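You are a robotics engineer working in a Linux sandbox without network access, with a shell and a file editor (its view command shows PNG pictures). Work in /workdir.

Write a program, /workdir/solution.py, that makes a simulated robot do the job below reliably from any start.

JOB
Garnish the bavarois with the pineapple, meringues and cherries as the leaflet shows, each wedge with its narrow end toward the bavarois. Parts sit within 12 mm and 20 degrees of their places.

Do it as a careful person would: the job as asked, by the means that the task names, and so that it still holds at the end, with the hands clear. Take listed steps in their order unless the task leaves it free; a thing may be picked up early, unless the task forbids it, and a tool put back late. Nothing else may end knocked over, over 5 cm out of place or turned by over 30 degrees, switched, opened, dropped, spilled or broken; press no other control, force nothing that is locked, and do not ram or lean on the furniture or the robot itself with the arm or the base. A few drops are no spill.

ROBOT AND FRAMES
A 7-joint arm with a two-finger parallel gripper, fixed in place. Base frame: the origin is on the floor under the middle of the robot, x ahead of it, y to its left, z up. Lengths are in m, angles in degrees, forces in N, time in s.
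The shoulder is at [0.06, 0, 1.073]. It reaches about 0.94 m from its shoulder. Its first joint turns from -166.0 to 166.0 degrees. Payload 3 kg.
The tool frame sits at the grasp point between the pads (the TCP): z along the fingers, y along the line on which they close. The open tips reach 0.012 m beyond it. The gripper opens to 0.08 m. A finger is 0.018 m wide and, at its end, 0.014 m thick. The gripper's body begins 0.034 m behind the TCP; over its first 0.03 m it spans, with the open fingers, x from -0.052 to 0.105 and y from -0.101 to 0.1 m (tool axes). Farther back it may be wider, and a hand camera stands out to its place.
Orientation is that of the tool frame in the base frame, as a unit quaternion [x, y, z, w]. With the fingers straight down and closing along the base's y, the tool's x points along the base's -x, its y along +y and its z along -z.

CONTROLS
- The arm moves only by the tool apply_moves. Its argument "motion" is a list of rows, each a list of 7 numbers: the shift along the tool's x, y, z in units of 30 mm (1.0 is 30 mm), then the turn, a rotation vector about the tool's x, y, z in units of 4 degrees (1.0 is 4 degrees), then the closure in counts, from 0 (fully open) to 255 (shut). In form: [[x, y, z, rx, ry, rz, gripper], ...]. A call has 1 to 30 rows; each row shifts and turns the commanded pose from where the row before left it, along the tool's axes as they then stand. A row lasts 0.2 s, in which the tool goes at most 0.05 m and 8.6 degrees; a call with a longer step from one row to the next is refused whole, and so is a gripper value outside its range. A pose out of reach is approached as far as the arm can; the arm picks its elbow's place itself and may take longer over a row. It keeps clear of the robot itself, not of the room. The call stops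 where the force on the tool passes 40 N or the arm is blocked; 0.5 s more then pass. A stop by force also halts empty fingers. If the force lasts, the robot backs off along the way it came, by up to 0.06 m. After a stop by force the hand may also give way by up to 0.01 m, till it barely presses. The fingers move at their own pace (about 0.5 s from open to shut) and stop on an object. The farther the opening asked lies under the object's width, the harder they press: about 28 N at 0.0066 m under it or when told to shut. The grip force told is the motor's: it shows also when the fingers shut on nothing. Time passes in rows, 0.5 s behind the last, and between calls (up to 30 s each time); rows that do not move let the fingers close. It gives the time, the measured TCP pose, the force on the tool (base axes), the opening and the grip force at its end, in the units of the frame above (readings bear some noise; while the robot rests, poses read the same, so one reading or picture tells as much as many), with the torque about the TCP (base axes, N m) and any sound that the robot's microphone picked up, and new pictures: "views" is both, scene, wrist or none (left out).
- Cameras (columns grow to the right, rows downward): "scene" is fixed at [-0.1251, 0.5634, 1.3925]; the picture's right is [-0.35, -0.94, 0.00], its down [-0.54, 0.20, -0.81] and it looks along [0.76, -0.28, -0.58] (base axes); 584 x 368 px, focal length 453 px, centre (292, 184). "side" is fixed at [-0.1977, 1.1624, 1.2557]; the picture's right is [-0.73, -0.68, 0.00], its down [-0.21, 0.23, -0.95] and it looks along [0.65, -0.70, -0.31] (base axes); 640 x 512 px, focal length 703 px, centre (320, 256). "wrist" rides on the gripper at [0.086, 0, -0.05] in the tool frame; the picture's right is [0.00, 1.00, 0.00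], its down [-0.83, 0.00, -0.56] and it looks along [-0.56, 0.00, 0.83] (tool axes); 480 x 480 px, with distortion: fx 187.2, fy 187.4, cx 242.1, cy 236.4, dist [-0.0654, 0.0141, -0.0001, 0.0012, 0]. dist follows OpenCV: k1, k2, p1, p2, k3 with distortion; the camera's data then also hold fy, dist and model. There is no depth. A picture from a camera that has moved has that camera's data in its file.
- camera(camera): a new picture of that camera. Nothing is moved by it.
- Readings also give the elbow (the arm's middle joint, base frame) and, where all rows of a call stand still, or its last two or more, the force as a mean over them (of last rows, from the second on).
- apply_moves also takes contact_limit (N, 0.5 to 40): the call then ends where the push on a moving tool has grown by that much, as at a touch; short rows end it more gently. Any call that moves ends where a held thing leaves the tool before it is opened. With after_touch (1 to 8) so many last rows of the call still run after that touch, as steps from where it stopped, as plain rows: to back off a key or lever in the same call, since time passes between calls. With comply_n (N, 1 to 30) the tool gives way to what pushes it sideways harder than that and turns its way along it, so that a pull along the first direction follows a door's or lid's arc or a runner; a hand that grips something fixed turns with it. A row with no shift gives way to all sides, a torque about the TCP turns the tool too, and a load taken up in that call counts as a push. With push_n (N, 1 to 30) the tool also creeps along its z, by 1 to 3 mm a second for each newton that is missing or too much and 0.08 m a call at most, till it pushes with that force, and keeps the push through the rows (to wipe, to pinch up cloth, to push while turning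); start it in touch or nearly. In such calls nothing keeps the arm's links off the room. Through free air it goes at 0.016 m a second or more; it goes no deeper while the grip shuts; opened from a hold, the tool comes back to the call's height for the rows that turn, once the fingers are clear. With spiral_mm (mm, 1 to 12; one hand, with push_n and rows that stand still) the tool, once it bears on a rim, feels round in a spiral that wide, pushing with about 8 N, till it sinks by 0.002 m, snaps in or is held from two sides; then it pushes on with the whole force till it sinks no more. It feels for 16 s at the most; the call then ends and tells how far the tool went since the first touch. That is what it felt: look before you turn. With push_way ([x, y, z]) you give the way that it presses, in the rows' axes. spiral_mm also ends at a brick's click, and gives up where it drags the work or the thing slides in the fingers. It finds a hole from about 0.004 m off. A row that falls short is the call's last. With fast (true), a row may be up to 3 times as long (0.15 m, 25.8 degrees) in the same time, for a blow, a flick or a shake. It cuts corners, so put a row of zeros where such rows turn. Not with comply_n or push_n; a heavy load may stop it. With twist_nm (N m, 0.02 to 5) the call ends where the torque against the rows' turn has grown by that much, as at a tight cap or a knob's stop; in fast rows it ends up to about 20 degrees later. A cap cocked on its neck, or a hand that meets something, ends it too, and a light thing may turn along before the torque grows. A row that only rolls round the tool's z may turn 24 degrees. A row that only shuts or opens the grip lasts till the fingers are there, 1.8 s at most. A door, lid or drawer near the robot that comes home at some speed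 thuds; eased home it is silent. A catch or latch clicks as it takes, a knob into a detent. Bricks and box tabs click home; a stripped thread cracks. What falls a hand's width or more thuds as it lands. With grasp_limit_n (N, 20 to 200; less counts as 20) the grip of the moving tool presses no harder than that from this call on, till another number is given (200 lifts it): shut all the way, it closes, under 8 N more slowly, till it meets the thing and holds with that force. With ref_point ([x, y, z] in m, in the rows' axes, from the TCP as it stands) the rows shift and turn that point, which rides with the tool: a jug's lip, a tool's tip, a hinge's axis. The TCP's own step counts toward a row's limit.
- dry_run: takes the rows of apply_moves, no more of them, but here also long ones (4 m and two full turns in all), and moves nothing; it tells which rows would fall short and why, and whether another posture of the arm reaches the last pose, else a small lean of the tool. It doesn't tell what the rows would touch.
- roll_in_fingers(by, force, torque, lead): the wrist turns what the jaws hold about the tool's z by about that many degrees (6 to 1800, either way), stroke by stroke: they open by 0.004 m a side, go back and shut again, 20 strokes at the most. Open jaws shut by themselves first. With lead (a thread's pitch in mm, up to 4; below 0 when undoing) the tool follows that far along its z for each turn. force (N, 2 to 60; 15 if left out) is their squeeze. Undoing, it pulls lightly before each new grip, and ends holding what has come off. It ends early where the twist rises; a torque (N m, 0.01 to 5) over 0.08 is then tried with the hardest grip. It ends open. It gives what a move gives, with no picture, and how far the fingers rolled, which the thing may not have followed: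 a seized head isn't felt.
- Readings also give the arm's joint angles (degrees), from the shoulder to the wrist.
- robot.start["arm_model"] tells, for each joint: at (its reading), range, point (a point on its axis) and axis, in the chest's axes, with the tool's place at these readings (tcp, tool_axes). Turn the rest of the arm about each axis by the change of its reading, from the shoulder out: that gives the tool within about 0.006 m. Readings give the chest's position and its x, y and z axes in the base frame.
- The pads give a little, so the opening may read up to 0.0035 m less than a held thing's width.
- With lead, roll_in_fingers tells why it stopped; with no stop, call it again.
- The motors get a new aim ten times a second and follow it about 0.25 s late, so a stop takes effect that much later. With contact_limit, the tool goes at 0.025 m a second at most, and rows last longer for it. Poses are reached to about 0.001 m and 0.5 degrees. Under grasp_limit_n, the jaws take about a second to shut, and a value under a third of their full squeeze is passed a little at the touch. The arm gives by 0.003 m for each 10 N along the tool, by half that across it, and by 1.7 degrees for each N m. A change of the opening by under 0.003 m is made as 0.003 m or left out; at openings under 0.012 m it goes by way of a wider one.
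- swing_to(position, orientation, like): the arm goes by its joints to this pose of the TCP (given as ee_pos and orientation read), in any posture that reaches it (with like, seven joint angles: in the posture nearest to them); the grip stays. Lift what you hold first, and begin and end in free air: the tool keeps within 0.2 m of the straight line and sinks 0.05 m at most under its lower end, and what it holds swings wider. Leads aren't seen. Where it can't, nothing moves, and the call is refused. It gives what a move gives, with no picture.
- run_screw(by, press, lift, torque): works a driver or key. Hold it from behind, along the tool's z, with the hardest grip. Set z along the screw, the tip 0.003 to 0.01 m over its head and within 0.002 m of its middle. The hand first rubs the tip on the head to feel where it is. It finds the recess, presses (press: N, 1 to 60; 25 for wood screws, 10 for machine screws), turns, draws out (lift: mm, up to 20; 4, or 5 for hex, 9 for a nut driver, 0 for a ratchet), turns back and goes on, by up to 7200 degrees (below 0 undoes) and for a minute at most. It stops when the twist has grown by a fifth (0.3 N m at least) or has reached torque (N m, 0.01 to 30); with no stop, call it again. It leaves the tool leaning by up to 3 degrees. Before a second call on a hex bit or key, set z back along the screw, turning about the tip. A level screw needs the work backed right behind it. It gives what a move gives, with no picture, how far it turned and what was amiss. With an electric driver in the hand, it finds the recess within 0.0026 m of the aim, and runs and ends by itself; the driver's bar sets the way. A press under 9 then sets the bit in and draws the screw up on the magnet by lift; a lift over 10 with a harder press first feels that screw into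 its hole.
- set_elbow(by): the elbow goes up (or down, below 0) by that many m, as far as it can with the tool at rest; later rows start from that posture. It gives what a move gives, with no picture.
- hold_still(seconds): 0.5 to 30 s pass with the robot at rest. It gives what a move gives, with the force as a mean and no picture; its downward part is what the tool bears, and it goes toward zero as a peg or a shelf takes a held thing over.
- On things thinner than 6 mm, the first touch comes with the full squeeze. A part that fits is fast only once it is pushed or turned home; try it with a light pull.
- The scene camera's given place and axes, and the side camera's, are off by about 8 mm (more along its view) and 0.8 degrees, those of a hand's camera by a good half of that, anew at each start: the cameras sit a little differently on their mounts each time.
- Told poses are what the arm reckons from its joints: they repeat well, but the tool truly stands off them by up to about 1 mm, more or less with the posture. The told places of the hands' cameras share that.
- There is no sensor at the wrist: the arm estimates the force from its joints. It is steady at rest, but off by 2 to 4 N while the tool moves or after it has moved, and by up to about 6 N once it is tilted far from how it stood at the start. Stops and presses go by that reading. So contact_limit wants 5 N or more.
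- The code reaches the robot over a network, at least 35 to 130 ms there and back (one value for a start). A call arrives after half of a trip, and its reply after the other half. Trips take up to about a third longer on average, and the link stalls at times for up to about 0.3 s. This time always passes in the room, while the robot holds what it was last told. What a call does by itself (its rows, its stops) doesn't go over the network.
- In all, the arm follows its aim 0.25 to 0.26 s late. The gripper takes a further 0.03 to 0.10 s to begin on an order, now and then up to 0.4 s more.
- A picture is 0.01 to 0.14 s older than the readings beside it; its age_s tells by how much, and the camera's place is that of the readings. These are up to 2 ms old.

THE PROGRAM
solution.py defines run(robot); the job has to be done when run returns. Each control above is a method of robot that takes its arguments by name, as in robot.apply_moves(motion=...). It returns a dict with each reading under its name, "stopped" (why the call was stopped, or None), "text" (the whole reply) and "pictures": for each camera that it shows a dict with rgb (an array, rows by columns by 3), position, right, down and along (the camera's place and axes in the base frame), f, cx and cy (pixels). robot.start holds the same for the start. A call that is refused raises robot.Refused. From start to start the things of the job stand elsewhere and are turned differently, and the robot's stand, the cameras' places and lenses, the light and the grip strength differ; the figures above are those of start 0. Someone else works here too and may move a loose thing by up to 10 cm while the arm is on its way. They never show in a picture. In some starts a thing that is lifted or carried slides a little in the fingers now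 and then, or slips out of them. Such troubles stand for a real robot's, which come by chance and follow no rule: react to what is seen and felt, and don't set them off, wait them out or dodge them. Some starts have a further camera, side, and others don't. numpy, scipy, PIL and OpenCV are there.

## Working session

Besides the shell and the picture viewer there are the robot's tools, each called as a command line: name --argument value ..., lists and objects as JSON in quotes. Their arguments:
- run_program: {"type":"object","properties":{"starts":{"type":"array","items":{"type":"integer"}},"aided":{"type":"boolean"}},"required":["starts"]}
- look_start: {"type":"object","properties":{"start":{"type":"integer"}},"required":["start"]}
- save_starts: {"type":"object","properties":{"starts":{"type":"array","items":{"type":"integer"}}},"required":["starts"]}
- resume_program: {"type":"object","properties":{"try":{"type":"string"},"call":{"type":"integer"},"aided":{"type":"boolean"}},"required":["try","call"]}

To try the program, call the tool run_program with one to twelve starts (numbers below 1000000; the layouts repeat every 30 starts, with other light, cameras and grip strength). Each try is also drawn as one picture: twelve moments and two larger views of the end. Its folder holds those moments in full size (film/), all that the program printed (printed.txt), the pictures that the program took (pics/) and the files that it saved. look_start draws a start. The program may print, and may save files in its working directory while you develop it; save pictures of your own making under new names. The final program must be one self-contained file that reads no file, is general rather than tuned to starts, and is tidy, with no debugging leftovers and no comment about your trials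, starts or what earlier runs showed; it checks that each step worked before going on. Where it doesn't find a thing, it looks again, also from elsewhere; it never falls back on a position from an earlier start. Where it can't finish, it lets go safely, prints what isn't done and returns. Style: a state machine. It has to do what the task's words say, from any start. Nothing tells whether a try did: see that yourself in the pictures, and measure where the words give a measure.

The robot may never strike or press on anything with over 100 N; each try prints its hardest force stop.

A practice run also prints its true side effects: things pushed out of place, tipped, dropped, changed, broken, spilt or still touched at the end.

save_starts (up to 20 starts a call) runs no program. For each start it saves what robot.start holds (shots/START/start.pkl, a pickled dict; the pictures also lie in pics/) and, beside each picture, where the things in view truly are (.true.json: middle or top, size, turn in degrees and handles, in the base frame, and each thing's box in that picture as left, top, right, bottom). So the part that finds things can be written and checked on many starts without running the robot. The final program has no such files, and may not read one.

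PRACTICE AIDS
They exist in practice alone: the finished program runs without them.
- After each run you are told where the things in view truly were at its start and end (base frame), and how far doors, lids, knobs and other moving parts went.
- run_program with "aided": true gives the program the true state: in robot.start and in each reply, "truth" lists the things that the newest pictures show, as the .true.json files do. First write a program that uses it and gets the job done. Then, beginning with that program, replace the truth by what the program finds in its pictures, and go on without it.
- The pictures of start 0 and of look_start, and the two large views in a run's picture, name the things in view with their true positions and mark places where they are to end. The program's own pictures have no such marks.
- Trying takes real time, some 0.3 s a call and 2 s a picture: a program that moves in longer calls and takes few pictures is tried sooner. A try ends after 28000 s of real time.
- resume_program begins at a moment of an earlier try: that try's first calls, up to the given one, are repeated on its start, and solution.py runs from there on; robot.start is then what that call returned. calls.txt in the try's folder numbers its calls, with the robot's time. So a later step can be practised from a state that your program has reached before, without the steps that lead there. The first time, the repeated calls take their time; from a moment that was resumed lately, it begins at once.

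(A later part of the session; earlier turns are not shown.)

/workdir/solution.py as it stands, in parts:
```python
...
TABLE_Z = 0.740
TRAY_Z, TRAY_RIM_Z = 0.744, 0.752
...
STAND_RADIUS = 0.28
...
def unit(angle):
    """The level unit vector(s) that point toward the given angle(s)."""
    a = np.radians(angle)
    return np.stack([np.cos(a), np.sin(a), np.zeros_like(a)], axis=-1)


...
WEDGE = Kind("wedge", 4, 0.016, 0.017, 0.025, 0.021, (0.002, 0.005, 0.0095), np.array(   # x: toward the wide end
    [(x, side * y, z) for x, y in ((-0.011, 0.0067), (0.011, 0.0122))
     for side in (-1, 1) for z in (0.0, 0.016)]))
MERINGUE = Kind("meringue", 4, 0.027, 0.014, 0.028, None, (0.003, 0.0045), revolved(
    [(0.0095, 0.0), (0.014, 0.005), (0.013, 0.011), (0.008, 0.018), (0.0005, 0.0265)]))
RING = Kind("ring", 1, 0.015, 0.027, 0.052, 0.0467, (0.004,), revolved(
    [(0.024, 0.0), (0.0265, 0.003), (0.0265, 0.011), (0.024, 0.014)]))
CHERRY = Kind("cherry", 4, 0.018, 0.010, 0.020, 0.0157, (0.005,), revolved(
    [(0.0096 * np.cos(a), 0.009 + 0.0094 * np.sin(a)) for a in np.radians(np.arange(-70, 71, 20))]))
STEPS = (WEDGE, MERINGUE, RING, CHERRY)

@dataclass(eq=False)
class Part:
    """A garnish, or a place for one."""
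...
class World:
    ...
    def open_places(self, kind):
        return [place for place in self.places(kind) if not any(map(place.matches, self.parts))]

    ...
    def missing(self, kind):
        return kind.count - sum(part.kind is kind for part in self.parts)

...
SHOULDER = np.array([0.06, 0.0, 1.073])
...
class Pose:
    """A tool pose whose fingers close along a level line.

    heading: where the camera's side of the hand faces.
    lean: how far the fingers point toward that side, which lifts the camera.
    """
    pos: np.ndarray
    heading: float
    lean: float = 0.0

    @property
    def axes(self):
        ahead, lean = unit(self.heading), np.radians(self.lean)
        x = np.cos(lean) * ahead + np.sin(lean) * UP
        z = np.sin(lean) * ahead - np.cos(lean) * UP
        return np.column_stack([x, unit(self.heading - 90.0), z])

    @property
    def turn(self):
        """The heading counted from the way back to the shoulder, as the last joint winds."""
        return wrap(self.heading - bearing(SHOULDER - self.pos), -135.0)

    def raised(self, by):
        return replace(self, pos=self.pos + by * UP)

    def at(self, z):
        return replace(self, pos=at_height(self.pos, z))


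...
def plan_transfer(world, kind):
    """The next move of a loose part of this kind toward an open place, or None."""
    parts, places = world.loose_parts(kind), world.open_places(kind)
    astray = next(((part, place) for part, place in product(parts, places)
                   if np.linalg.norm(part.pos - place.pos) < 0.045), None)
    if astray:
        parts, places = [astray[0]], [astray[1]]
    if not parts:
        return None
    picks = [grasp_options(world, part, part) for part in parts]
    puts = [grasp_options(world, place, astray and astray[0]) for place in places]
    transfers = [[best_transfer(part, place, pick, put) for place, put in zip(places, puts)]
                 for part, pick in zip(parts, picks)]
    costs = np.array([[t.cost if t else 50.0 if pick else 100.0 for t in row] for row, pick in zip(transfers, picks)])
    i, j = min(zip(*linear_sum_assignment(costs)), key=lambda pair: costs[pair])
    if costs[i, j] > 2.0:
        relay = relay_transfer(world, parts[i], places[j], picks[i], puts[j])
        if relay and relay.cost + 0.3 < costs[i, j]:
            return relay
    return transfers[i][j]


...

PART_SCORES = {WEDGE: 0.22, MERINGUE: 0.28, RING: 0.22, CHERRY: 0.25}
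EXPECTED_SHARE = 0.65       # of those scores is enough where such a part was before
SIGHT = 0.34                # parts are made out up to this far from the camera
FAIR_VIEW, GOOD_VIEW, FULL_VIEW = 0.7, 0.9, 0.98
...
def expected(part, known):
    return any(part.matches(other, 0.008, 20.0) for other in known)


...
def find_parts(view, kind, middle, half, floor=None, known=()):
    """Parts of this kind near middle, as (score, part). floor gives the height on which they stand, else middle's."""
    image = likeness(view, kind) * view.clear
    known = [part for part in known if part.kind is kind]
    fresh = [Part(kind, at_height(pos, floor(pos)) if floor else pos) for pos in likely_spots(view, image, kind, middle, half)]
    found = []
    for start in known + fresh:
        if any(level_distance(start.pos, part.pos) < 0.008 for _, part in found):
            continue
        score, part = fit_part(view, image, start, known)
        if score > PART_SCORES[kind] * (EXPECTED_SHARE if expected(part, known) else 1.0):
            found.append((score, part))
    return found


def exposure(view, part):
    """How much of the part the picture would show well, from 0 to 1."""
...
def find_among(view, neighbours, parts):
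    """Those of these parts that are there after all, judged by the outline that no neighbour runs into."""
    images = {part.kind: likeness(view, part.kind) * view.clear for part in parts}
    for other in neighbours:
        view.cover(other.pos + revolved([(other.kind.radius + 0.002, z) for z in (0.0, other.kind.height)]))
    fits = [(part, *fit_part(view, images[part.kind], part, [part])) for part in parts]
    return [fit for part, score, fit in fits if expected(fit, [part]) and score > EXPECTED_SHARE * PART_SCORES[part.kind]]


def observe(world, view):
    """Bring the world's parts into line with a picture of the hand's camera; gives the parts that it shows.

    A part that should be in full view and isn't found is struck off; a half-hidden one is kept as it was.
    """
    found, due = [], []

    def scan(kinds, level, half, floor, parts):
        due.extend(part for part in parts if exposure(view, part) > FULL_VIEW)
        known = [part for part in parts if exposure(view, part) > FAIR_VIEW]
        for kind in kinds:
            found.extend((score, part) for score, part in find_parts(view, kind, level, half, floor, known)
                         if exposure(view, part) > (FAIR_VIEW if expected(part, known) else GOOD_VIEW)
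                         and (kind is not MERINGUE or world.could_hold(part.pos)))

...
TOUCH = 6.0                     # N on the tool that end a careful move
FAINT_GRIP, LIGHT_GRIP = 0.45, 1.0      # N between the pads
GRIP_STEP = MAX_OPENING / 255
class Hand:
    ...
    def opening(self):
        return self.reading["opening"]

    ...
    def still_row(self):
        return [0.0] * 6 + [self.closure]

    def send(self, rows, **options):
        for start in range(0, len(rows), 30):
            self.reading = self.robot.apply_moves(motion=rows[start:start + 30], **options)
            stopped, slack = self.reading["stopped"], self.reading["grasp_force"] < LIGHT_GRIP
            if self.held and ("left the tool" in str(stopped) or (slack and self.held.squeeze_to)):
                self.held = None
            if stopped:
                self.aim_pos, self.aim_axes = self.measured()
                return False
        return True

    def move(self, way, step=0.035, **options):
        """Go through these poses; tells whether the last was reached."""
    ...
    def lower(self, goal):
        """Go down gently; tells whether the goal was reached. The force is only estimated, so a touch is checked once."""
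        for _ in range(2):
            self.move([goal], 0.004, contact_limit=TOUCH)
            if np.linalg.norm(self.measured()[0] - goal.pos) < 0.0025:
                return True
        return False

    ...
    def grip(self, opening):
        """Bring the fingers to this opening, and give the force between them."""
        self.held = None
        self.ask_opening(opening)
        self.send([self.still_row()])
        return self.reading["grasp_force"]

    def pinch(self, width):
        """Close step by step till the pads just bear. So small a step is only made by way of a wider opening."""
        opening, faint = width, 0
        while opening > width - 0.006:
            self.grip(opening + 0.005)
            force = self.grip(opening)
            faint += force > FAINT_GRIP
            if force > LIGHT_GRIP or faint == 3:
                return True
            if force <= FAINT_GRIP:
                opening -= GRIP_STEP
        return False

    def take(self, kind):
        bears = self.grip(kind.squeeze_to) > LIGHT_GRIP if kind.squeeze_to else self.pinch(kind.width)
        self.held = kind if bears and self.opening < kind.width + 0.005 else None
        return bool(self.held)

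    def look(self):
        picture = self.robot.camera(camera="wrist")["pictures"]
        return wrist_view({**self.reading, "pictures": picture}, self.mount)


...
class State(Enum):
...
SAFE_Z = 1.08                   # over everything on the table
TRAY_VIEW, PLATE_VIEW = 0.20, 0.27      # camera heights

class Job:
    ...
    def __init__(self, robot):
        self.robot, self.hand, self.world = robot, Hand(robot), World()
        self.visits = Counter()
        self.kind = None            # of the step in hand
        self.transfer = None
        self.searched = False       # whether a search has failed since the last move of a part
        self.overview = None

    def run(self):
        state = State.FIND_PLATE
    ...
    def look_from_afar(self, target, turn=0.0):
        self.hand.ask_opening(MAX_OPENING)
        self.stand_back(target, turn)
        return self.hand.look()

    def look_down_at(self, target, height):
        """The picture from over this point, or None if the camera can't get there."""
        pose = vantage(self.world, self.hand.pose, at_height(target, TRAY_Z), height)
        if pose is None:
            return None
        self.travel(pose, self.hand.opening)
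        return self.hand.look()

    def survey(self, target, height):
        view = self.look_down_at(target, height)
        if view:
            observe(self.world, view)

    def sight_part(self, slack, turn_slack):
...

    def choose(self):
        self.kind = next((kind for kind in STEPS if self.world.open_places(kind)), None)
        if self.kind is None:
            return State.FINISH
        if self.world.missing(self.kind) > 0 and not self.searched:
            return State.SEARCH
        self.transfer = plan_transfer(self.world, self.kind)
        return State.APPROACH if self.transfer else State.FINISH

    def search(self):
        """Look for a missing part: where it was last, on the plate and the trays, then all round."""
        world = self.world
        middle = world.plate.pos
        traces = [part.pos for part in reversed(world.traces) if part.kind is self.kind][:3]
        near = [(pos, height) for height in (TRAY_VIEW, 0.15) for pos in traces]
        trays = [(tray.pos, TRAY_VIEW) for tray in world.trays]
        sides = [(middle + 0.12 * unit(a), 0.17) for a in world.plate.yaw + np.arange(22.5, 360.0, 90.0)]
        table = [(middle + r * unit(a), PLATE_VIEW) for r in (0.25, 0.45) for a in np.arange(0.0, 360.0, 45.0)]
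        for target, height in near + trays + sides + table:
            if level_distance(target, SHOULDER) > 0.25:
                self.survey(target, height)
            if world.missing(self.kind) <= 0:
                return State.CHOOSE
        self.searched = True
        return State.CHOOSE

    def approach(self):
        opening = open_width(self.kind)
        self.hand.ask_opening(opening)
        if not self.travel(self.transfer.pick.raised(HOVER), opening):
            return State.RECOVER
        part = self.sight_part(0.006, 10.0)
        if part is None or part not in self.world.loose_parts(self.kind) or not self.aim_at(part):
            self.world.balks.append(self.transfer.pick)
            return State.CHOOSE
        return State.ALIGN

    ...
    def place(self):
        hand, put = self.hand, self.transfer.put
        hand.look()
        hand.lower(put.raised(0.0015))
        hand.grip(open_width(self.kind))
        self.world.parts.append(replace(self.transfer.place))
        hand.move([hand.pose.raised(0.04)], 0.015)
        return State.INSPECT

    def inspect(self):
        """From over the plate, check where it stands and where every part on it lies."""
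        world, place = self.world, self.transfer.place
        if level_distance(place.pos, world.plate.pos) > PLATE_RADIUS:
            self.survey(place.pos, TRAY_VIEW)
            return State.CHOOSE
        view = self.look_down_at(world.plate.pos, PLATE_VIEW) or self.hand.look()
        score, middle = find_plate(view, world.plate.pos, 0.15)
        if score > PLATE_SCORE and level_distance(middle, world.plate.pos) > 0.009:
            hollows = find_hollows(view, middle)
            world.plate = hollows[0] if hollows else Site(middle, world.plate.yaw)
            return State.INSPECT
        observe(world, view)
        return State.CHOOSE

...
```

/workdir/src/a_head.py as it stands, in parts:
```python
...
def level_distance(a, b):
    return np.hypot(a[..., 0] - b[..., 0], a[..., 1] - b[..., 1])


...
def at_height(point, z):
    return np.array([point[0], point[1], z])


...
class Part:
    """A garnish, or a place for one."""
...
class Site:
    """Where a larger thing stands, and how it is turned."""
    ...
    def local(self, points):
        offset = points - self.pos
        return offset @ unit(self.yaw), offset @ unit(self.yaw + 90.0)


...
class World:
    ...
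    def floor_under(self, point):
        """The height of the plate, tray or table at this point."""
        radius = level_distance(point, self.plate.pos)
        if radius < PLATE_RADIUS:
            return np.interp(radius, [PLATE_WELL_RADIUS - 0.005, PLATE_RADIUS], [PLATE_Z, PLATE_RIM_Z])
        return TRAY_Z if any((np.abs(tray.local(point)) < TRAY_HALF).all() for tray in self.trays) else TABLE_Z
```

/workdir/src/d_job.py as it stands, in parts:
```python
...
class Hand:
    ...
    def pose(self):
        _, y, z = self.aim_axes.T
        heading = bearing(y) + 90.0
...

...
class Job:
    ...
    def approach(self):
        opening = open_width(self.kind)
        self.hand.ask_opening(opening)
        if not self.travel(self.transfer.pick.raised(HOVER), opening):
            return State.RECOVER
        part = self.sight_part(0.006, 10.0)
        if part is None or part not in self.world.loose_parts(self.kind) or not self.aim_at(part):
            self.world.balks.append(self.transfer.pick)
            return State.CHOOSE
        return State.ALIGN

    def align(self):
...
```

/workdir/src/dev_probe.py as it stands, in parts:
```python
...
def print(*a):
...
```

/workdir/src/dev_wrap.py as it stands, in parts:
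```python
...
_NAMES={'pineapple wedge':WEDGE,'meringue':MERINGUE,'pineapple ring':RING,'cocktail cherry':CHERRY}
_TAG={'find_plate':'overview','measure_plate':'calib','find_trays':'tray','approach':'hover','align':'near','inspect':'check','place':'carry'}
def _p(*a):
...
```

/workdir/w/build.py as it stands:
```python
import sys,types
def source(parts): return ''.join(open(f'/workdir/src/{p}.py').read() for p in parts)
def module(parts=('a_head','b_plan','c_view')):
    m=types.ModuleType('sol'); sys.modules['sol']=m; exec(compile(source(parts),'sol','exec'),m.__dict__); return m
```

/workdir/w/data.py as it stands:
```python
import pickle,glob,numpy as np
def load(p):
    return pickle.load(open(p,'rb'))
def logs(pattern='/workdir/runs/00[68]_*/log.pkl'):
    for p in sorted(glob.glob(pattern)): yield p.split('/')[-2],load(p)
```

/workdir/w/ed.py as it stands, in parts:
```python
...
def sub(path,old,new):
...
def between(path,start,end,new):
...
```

```bash
cd /workdir && cat > /tmp/t.py <<'E'
import sys,os; sys.path.insert(0,'/workdir/w')
from data import *; from build import *
S=module()
for p in sorted(sum((glob.glob(f'/workdir/runs/{p}*/log.pkl') for p in '015,016,017,027,030'.split(',')),[])):
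    L=load(p); K={}; big={}
    n=p.split('/')[-2]
    for i,(t,r) in enumerate(L):
        if not r.get('pictures'): continue
        for th in r.get('truth',[]):
            key=th.get('id',None) or th['name']
            c=np.array(th['centre'])
            if th['name'].split()[-1] in('wedge','meringue','ring','cherry'):
                if c[2]<0.759 and not any(np.linalg.norm(c-q)<0.004 for q in K.get(key,[])):
                    pl=big.get('plate')
                    if i>12 and (pl is None or S.level_distance(c,pl)>0.132):
                        trays=[S.Site(np.array(x['centre']),x['yaw']) for x in r['truth'] if 'tray' in x['name']]
                        m=max((S.TRAY_HALF-np.abs(tr.local(c)) for tr in trays),key=min,default=np.zeros(2))
                        d=min(S.level_distance(c,np.array(x['centre'])) for x in r['truth'] if x is not th and x['name'].split()[-1] in('wedge','meringue','ring','cherry'))
                        print(n,i,t,th['name'][-6:],c.round(3),'to rims',(1000*m).round(),'nearest %.0f'%(1000*d),'moved>=%.0f'%(1000*min([S.level_distance(c,q) for q in K.get(key,[])]+[9])))
                    K.setdefault(key,[]).append(c)
            else:
                k=th['name'] if 'tray' not in th['name'] else th['name']+str(c[:2].round(0))
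                if th['name']=='plate' or 'plate' in th['name']: 
                    if 'plate' in big and np.linalg.norm(c-big['plate'])>0.003: print(n,i,'PLATE moved',c-big['plate'])
                    big['plate']=c
print(th)
E
python3 /tmp/t.py | cut -c1-170 | head -50
```

```text
015_start0 32 check  wedge [0.554 0.318 0.756] to rims [-89.  69.] nearest 145 moved>=145
015_start0 46 check  wedge [0.695 0.179 0.756] to rims [-101.   84.] nearest 157 moved>=198
015_start0 61 check  wedge [0.691 0.317 0.756] to rims [-211.  117.] nearest 137 moved>=137
016_start0 32 check  wedge [0.692 0.18  0.756] to rims [-104.   85.] nearest 159 moved>=333
016_start0 46 check  wedge [0.552 0.319 0.756] to rims [-87.  69.] nearest 152 moved>=143
016_start0 60 check  wedge [0.691 0.317 0.756] to rims [-211.  117.] nearest 137 moved>=137
016_start0 74 check  wedge [0.555 0.181 0.756] to rims [-154.  -51.] nearest 137 moved>=137
016_start0 105 hover ringue [0.812 0.105 0.758] to rims [37. 77.] nearest 84 moved>=30
016_start0 107 hover ringue [0.803 0.1   0.757] to rims [33. 87.] nearest 76 moved>=10
017_start1 32 check  wedge [0.412 0.569 0.756] to rims [-78.  74.] nearest 136 moved>=380
017_start1 48 check  wedge [0.218 0.568 0.756] to rims [-125.   70.] nearest 194 moved>=188
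017_start1 63 check  wedge [0.316 0.663 0.756] to rims [-158.  -33.] nearest 134 moved>=134
017_start1 77 check  wedge [0.315 0.469 0.756] to rims [-190.   92.] nearest 139 moved>=139
017_start2 32 check  wedge [0.449 0.283 0.756] to rims [-131.   31.] nearest 231 moved>=210
017_start2 46 check  wedge [0.589 0.144 0.756] to rims [-83. 118.] nearest 138 moved>=197
017_start2 62 check  wedge [0.59  0.286 0.756] to rims [-184.   19.] nearest 141 moved>=141
017_start2 76 check  wedge [0.451 0.147 0.756] to rims [-181.   35.] nearest 136 moved>=136
017_start20 32 check  wedge [0.464 0.567 0.756] to rims [-84. 106.] nearest 139 moved>=394
017_start20 46 check  wedge [0.268 0.568 0.756] to rims [-143.  104.] nearest 196 moved>=196
017_start20 60 check  wedge [0.366 0.666 0.756] to rims [-187.   12.] nearest 139 moved>=139
017_start20 72 recover  wedge [0.368 0.377 0.748] to rims [-170.  -50.] nearest 213 moved>=213
017_start20 86 check  wedge [0.643 0.467 0.752] to rims [100.  54.] nearest 47 moved>=205
017_start20 101 check  wedge [0.366 0.469 0.756] to rims [-177.   41.] nearest 139 moved>=92
017_start24 32 check  wedge [0.658 0.282 0.756] to rims [-170.   -7.] nearest 230 moved>=271
017_start24 46 check  wedge [0.519 0.283 0.756] to rims [-99.  83.] nearest 139 moved>=139
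017_start24 50 near  wedge [0.347 0.422 0.752] to rims [78. 94.] nearest 37 moved>=37
017_start24 95 check  wedge [0.655 0.145 0.756] to rims [-92. 106.] nearest 137 moved>=137
017_start24 109 check  wedge [0.519 0.145 0.756] to rims [-180.  -29.] nearest 136 moved>=136
017_start29 32 check  wedge [0.657 0.147 0.756] to rims [-89. 119.] nearest 145 moved>=343
017_start29 36 near  wedge [0.28  0.371 0.752] to rims [50. 34.] nearest 88 moved>=17
017_start29 51 check  wedge [0.521 0.283 0.756] to rims [-98. 100.] nearest 192 moved>=154
017_start29 65 check  wedge [0.519 0.146 0.756] to rims [-175.  -13.] nearest 137 moved>=137
017_start29 79 check  wedge [0.352 0.387 0.752] to rims [100.  88.] nearest 112 moved>=56
017_start29 93 check  wedge [0.657 0.283 0.756] to rims [-209.   72.] nearest 136 moved>=136
017_start29 119 recover ringue [0.855 0.01  0.757] to rims [49. 97.] nearest 57 moved>=7
017_start29 254 recover ringue [0.855 0.017 0.757] to rims [54. 91.] nearest 51 moved>=7
017_start29 264 recover ringue [0.855 0.021 0.757] to rims [56. 88.] nearest 48 moved>=4
017_start3 32 check  wedge [0.463 0.467 0.756] to rims [-96.  60.] nearest 152 moved>=312
017_start3 46 check  wedge [0.264 0.467 0.756] to rims [-58. 118.] nearest 114 moved>=114
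017_start3 60 check  wedge [0.364 0.564 0.756] to rims [-151.   28.] nearest 139 moved>=139
017_start3 74 check  wedge [0.364 0.369 0.756] to rims [-164.   27.] nearest 139 moved>=139
027_start10 32 check  wedge [0.217 0.566 0.756] to rims [-76.  92.] nearest 135 moved>=135
027_start10 46 check  wedge [0.413 0.569 0.756] to rims [-60.  95.] nearest 115 moved>=196
027_start10 61 check  wedge [0.316 0.668 0.756] to rims [-151.   -9.] nearest 139 moved>=139
027_start10 75 check  wedge [0.316 0.472 0.756] to rims [-162.   64.] nearest 137 moved>=137
027_start11 32 check  wedge [0.623 0.319 0.756] to rims [-166.   11.] nearest 222 moved>=278
027_start11 47 check  wedge [0.622 0.181 0.756] to rims [-76. 116.] nearest 131 moved>=138
027_start11 61 check  wedge [0.485 0.32  0.756] to rims [-105.   75.] nearest 138 moved>=138
027_start11 75 check  wedge [0.484 0.182 0.756] to rims [-181.   44.] nearest 138 moved>=138
027_start11 123 hover ringue [0.732 0.119 0.757] to rims [48. 91.] nearest 69 moved>=13
```

```bash
cd /workdir && python3 /tmp/t.py | grep -v "to rims \[ *-" | cut -c1-150 | tail -42
```

```text
016_start0 105 hover ringue [0.812 0.105 0.758] to rims [37. 77.] nearest 84 moved>=30
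016_start0 107 hover ringue [0.803 0.1   0.757] to rims [33. 87.] nearest 76 moved>=10
017_start20 86 check  wedge [0.643 0.467 0.752] to rims [100.  54.] nearest 47 moved>=205
017_start24 50 near  wedge [0.347 0.422 0.752] to rims [78. 94.] nearest 37 moved>=37
017_start29 36 near  wedge [0.28  0.371 0.752] to rims [50. 34.] nearest 88 moved>=17
017_start29 79 check  wedge [0.352 0.387 0.752] to rims [100.  88.] nearest 112 moved>=56
017_start29 119 recover ringue [0.855 0.01  0.757] to rims [49. 97.] nearest 57 moved>=7
017_start29 254 recover ringue [0.855 0.017 0.757] to rims [54. 91.] nearest 51 moved>=7
017_start29 264 recover ringue [0.855 0.021 0.757] to rims [56. 88.] nearest 48 moved>=4
027_start11 123 hover ringue [0.732 0.119 0.757] to rims [48. 91.] nearest 69 moved>=13
027_start7 121 recover  wedge [-0.052  0.557  0.752] to rims [ 51. 120.] nearest 84 moved>=9
027_start8 34 hover  wedge [0.303 0.363 0.752] to rims [80. 93.] nearest 38 moved>=38
027_start8 36 search  wedge [0.307 0.374 0.752] to rims [ 86. 104.] nearest 35 moved>=12
027_start9 147 hover ringue [0.84  0.088 0.757] to rims [91. 70.] nearest 96 moved>=46
030_start13 44 hover  wedge [0.124 0.492 0.752] to rims [36. 74.] nearest 68 moved>=58
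030_start17 53 hover  wedge [-0.071  0.494  0.752] to rims [60. 82.] nearest 91 moved>=32
030_start17 55 hover  wedge [-0.085  0.45   0.752] to rims [65. 36.] nearest 81 moved>=17
030_start18 97 carry ringue [0.86  0.08  0.754] to rims [99. 14.] nearest 51 moved>=51
030_start18 293 carry ringue [0.857 0.083 0.753] to rims [97. 12.] nearest 153 moved>=4
030_start21 81 hover ringue [0.592 0.604 0.758] to rims [100.  82.] nearest 49 moved>=49
030_start7 39 hover  wedge [0.006 0.51  0.752] to rims [96. 77.] nearest 50 moved>=50
030_start7 41 hover  wedge [-0.013  0.483  0.752] to rims [82. 52.] nearest 63 moved>=28
030_start7 147 carry ringue [0.499 0.652 0.757] to rims [58. 42.] nearest 87 moved>=4
{'name': 'baking tray', 'centre': [-0.003, 0.557, 0.746], 'size': [0.2, 0.25, 0.012], 'yaw': 6.0, 'tilt': 0, 'foot_top_z': [0.74, 0.752]}
```

```bash
cd /workdir && cat > /tmp/e.py <<'E'
import sys; sys.path.insert(0,'/workdir/w'); from ed import *
sub(C,'''PART_SCORES = {WEDGE: 0.22, MERINGUE: 0.28, RING: 0.22, CHERRY: 0.25}
EXPECTED_SHARE = 0.65       # of those scores is enough where such a part was before
''','''NEW_SCORES = {WEDGE: 0.22, MERINGUE: 0.28, RING: 0.20, CHERRY: 0.25}
KNOWN_SCORES = {WEDGE: 0.14, MERINGUE: 0.18, RING: 0.06, CHERRY: 0.16}      # enough where such a part was before
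''')
sub(C,"if score > PART_SCORES[kind] * (EXPECTED_SHARE if expected(part, known) else 1.0):","if score > (KNOWN_SCORES if expected(part, known) else NEW_SCORES)[kind]:")
sub(C,"score > EXPECTED_SHARE * PART_SCORES[part.kind]]","score > KNOWN_SCORES[part.kind]]")
sub(C,'''        known = [part for part in parts if exposure(view, part) > FAIR_VIEW]
''','''        lost = [part for part in world.traces[-6:] if world.missing(part.kind) > 0 and abs(part.pos[2] - level[2]) < 0.01]
        known = [part for part in parts + lost if exposure(view, part) > FAIR_VIEW]
''')
sub(D,'''FAINT_GRIP, LIGHT_GRIP = 0.45, 1.0 ''','''FAINT_GRIP, LIGHT_GRIP = 0.4, 1.0 ''')
between(D,'''    def pinch(self, width):''','''    def take(self, kind):''','''    def pinch(self, opening):
        """Close from this opening till the pads just bear, and give a part that is barely touched time to settle.

        So small a step is only made by way of a wider opening.
        """
        for _ in range(20):
            self.grip(opening + 0.005)
            force = self.grip(opening)
            if force > LIGHT_GRIP:
                return True
            if force < FAINT_GRIP:
                opening -= GRIP_STEP
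        return False

''')
sub(D,'''        self.searched = False       # whether a search has failed since the last move of a part
''','''        self.searched = set()       # kinds that were searched for in vain since one of them was last moved
''')
sub(D,'''        view = self.look_down_at(target, height)
        if view:
            observe(self.world, view)
''','''        """Look from over this point, and give the parts that are seen."""
        view = self.look_down_at(target, height)
        return observe(self.world, view) if view else []
''')
between(D,'''    def choose(self):''','''    def approach(self):''','''    def choose(self):
        """Take up the first step that is open and can be gone on with."""
        for kind in filter(self.world.open_places, STEPS):
            self.kind, self.transfer = kind, plan_transfer(self.world, kind)
            if kind not in self.searched and (self.world.missing(kind) > 0 or not self.transfer):
                return State.SEARCH
            if self.transfer:
                return State.APPROACH
        return State.FINISH

    def search(self):
        """Look for a part that is missing or can't be taken: where it was last, on the trays and the plate, then all round."""
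        world, kind, middle = self.world, self.kind, self.world.plate.pos
        traces = [part.pos for part in reversed(world.traces) if part.kind is kind][:3]
        near = [(pos, height) for height in (TRAY_VIEW, CLOSE_VIEW) for pos in traces]
        trays = [(tray.pos, TRAY_VIEW) for tray in world.trays]
        sides = [(middle + 0.12 * unit(a), CLOSE_VIEW) for a in world.plate.yaw + np.arange(22.5, 360.0, 90.0)]
        table = [(middle + r * unit(a), PLATE_VIEW) for r in (0.25, 0.45) for a in np.arange(0.0, 360.0, 45.0)]
        for target, height in near + trays + sides + table:
            if level_distance(target, SHOULDER) > STAND_RADIUS:
                for part in self.survey(target, height):
                    if part.kind is kind and on_table(part):    # or on the floor beyond its edge
                        self.survey(part.pos, CLOSE_VIEW)
            if world.missing(kind) <= 0 and (not world.open_places(kind) or plan_transfer(world, kind)):
                return State.CHOOSE
        self.searched.add(kind)
        return State.CHOOSE

''')
sub(D,"TRAY_VIEW, PLATE_VIEW = 0.20, 0.27      # camera heights","CLOSE_VIEW, TRAY_VIEW, PLATE_VIEW = 0.16, 0.20, 0.27    # camera heights")
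sub(D,'''        self.searched = False
        lifted = hand.move([pick.raised(0.025)], 0.012)
        return State.CARRY if lifted and hand.held else State.RECOVER
''','''        self.searched.discard(self.kind)
        for rise in (0.006, 0.025):
            if not (hand.move([pick.raised(rise)], 0.012) and hand.held and hand.force > FAINT_GRIP):
                return State.RECOVER
        return State.CARRY
''')
sub(D,'''    @property
    def twist(self):''','''    @property
    def force(self):
        """Between the pads."""
        return self.reading["grasp_force"]

    @property
    def twist(self):''')
sub(D,'''self.reading["stopped"], self.reading["grasp_force"] < LIGHT_GRIP''','''self.reading["stopped"], self.force < LIGHT_GRIP''')
sub(D,'''        self.send([self.still_row()])
        return self.reading["grasp_force"]
''','''        self.send([self.still_row()])
        return self.force
''')
sub(D,'''        hand.look()
        hand.lower(put''','''        hand.lower(put''')
sub(D,'''        """From over the plate, check where it stands and where every part on it lies."""''','''        """Check where the plate stands and that the part is seen in its place; after the last one, that all are."""''')
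sub(D,'''        observe(world, view)
        return State.CHOOSE
''','''        shown = observe(world, view)
        places = [place] if any(map(world.open_places, STEPS)) else sum(map(world.places, STEPS), [])
        for place in places:
            if not any(map(place.matches, shown)):
                shown += self.survey(place.pos, TRAY_VIEW)
        return State.CHOOSE
''')
sub(A,'''@dataclass(eq=False)
class Site:''','''def on_table(part):
    return part.pos[2] < (TABLE_Z + TRAY_Z) / 2


@dataclass(eq=False)
class Site:''')
sub(B,'''    i, j = min(zip(*linear_sum_assignment(costs)), key=lambda pair: costs[pair])
''','''    order = costs + [[2.0 * on_table(part)] for part in parts]
    i, j = min(zip(*linear_sum_assignment(order)), key=lambda pair: order[pair])
''')
E
python3 /tmp/e.py && sed -i "s/,'place':'carry'}/}/" src/dev_wrap.py && python3 w/mk.py && python3 -m pyflakes solution.py 2>&1 | head; cat w/ed.py w/mk.py
```

```text
1389 lines
python3.13: No module named pyflakes
A,B,C,D=['/workdir/src/%s.py'%n for n in('a_head','b_plan','c_view','d_job')]
def sub(path,old,new):
    s=open(path).read(); assert s.count(old)==1,(path,old,s.count(old)); open(path,'w').write(s.replace(old,new))
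def between(path,start,end,new):
    s=open(path).read(); assert s.count(start)==1,(start,s.count(start)); a=s.index(start); b=s.index(end,a); open(path,'w').write(s[:a]+new+s[b:])
import sys; sys.path.insert(0,'/workdir/w')
from build import source
P=['a_head','b_plan','c_view','d_job']+([] if 'final' in sys.argv else ['dev_wrap'])
s=source(P); compile(s,'solution.py','exec'); open('/workdir/solution.py','w').write(s); print(len(s.split('\n')),'lines')
```

```bash
cd /workdir && cat > /tmp/e.py <<'E'
import sys; sys.path.insert(0,'/workdir/w'); from ed import *
sub(D,'''        self.world.balks.append(self.transfer.pick)
        self.world.traces.append(Part(self.kind, self.hand.pose.pos))
        self.survey(self.hand.pose.pos, TRAY_VIEW)
''','''        world, here = self.world, self.hand.pose.pos
        world.balks.append(self.transfer.pick)
        world.traces.append(Part(self.kind, at_height(here, world.floor_under(here))))
        self.survey(here, TRAY_VIEW)
''')
E
python3 /tmp/e.py && python3 w/mk.py
```

```text
1390 lines
```

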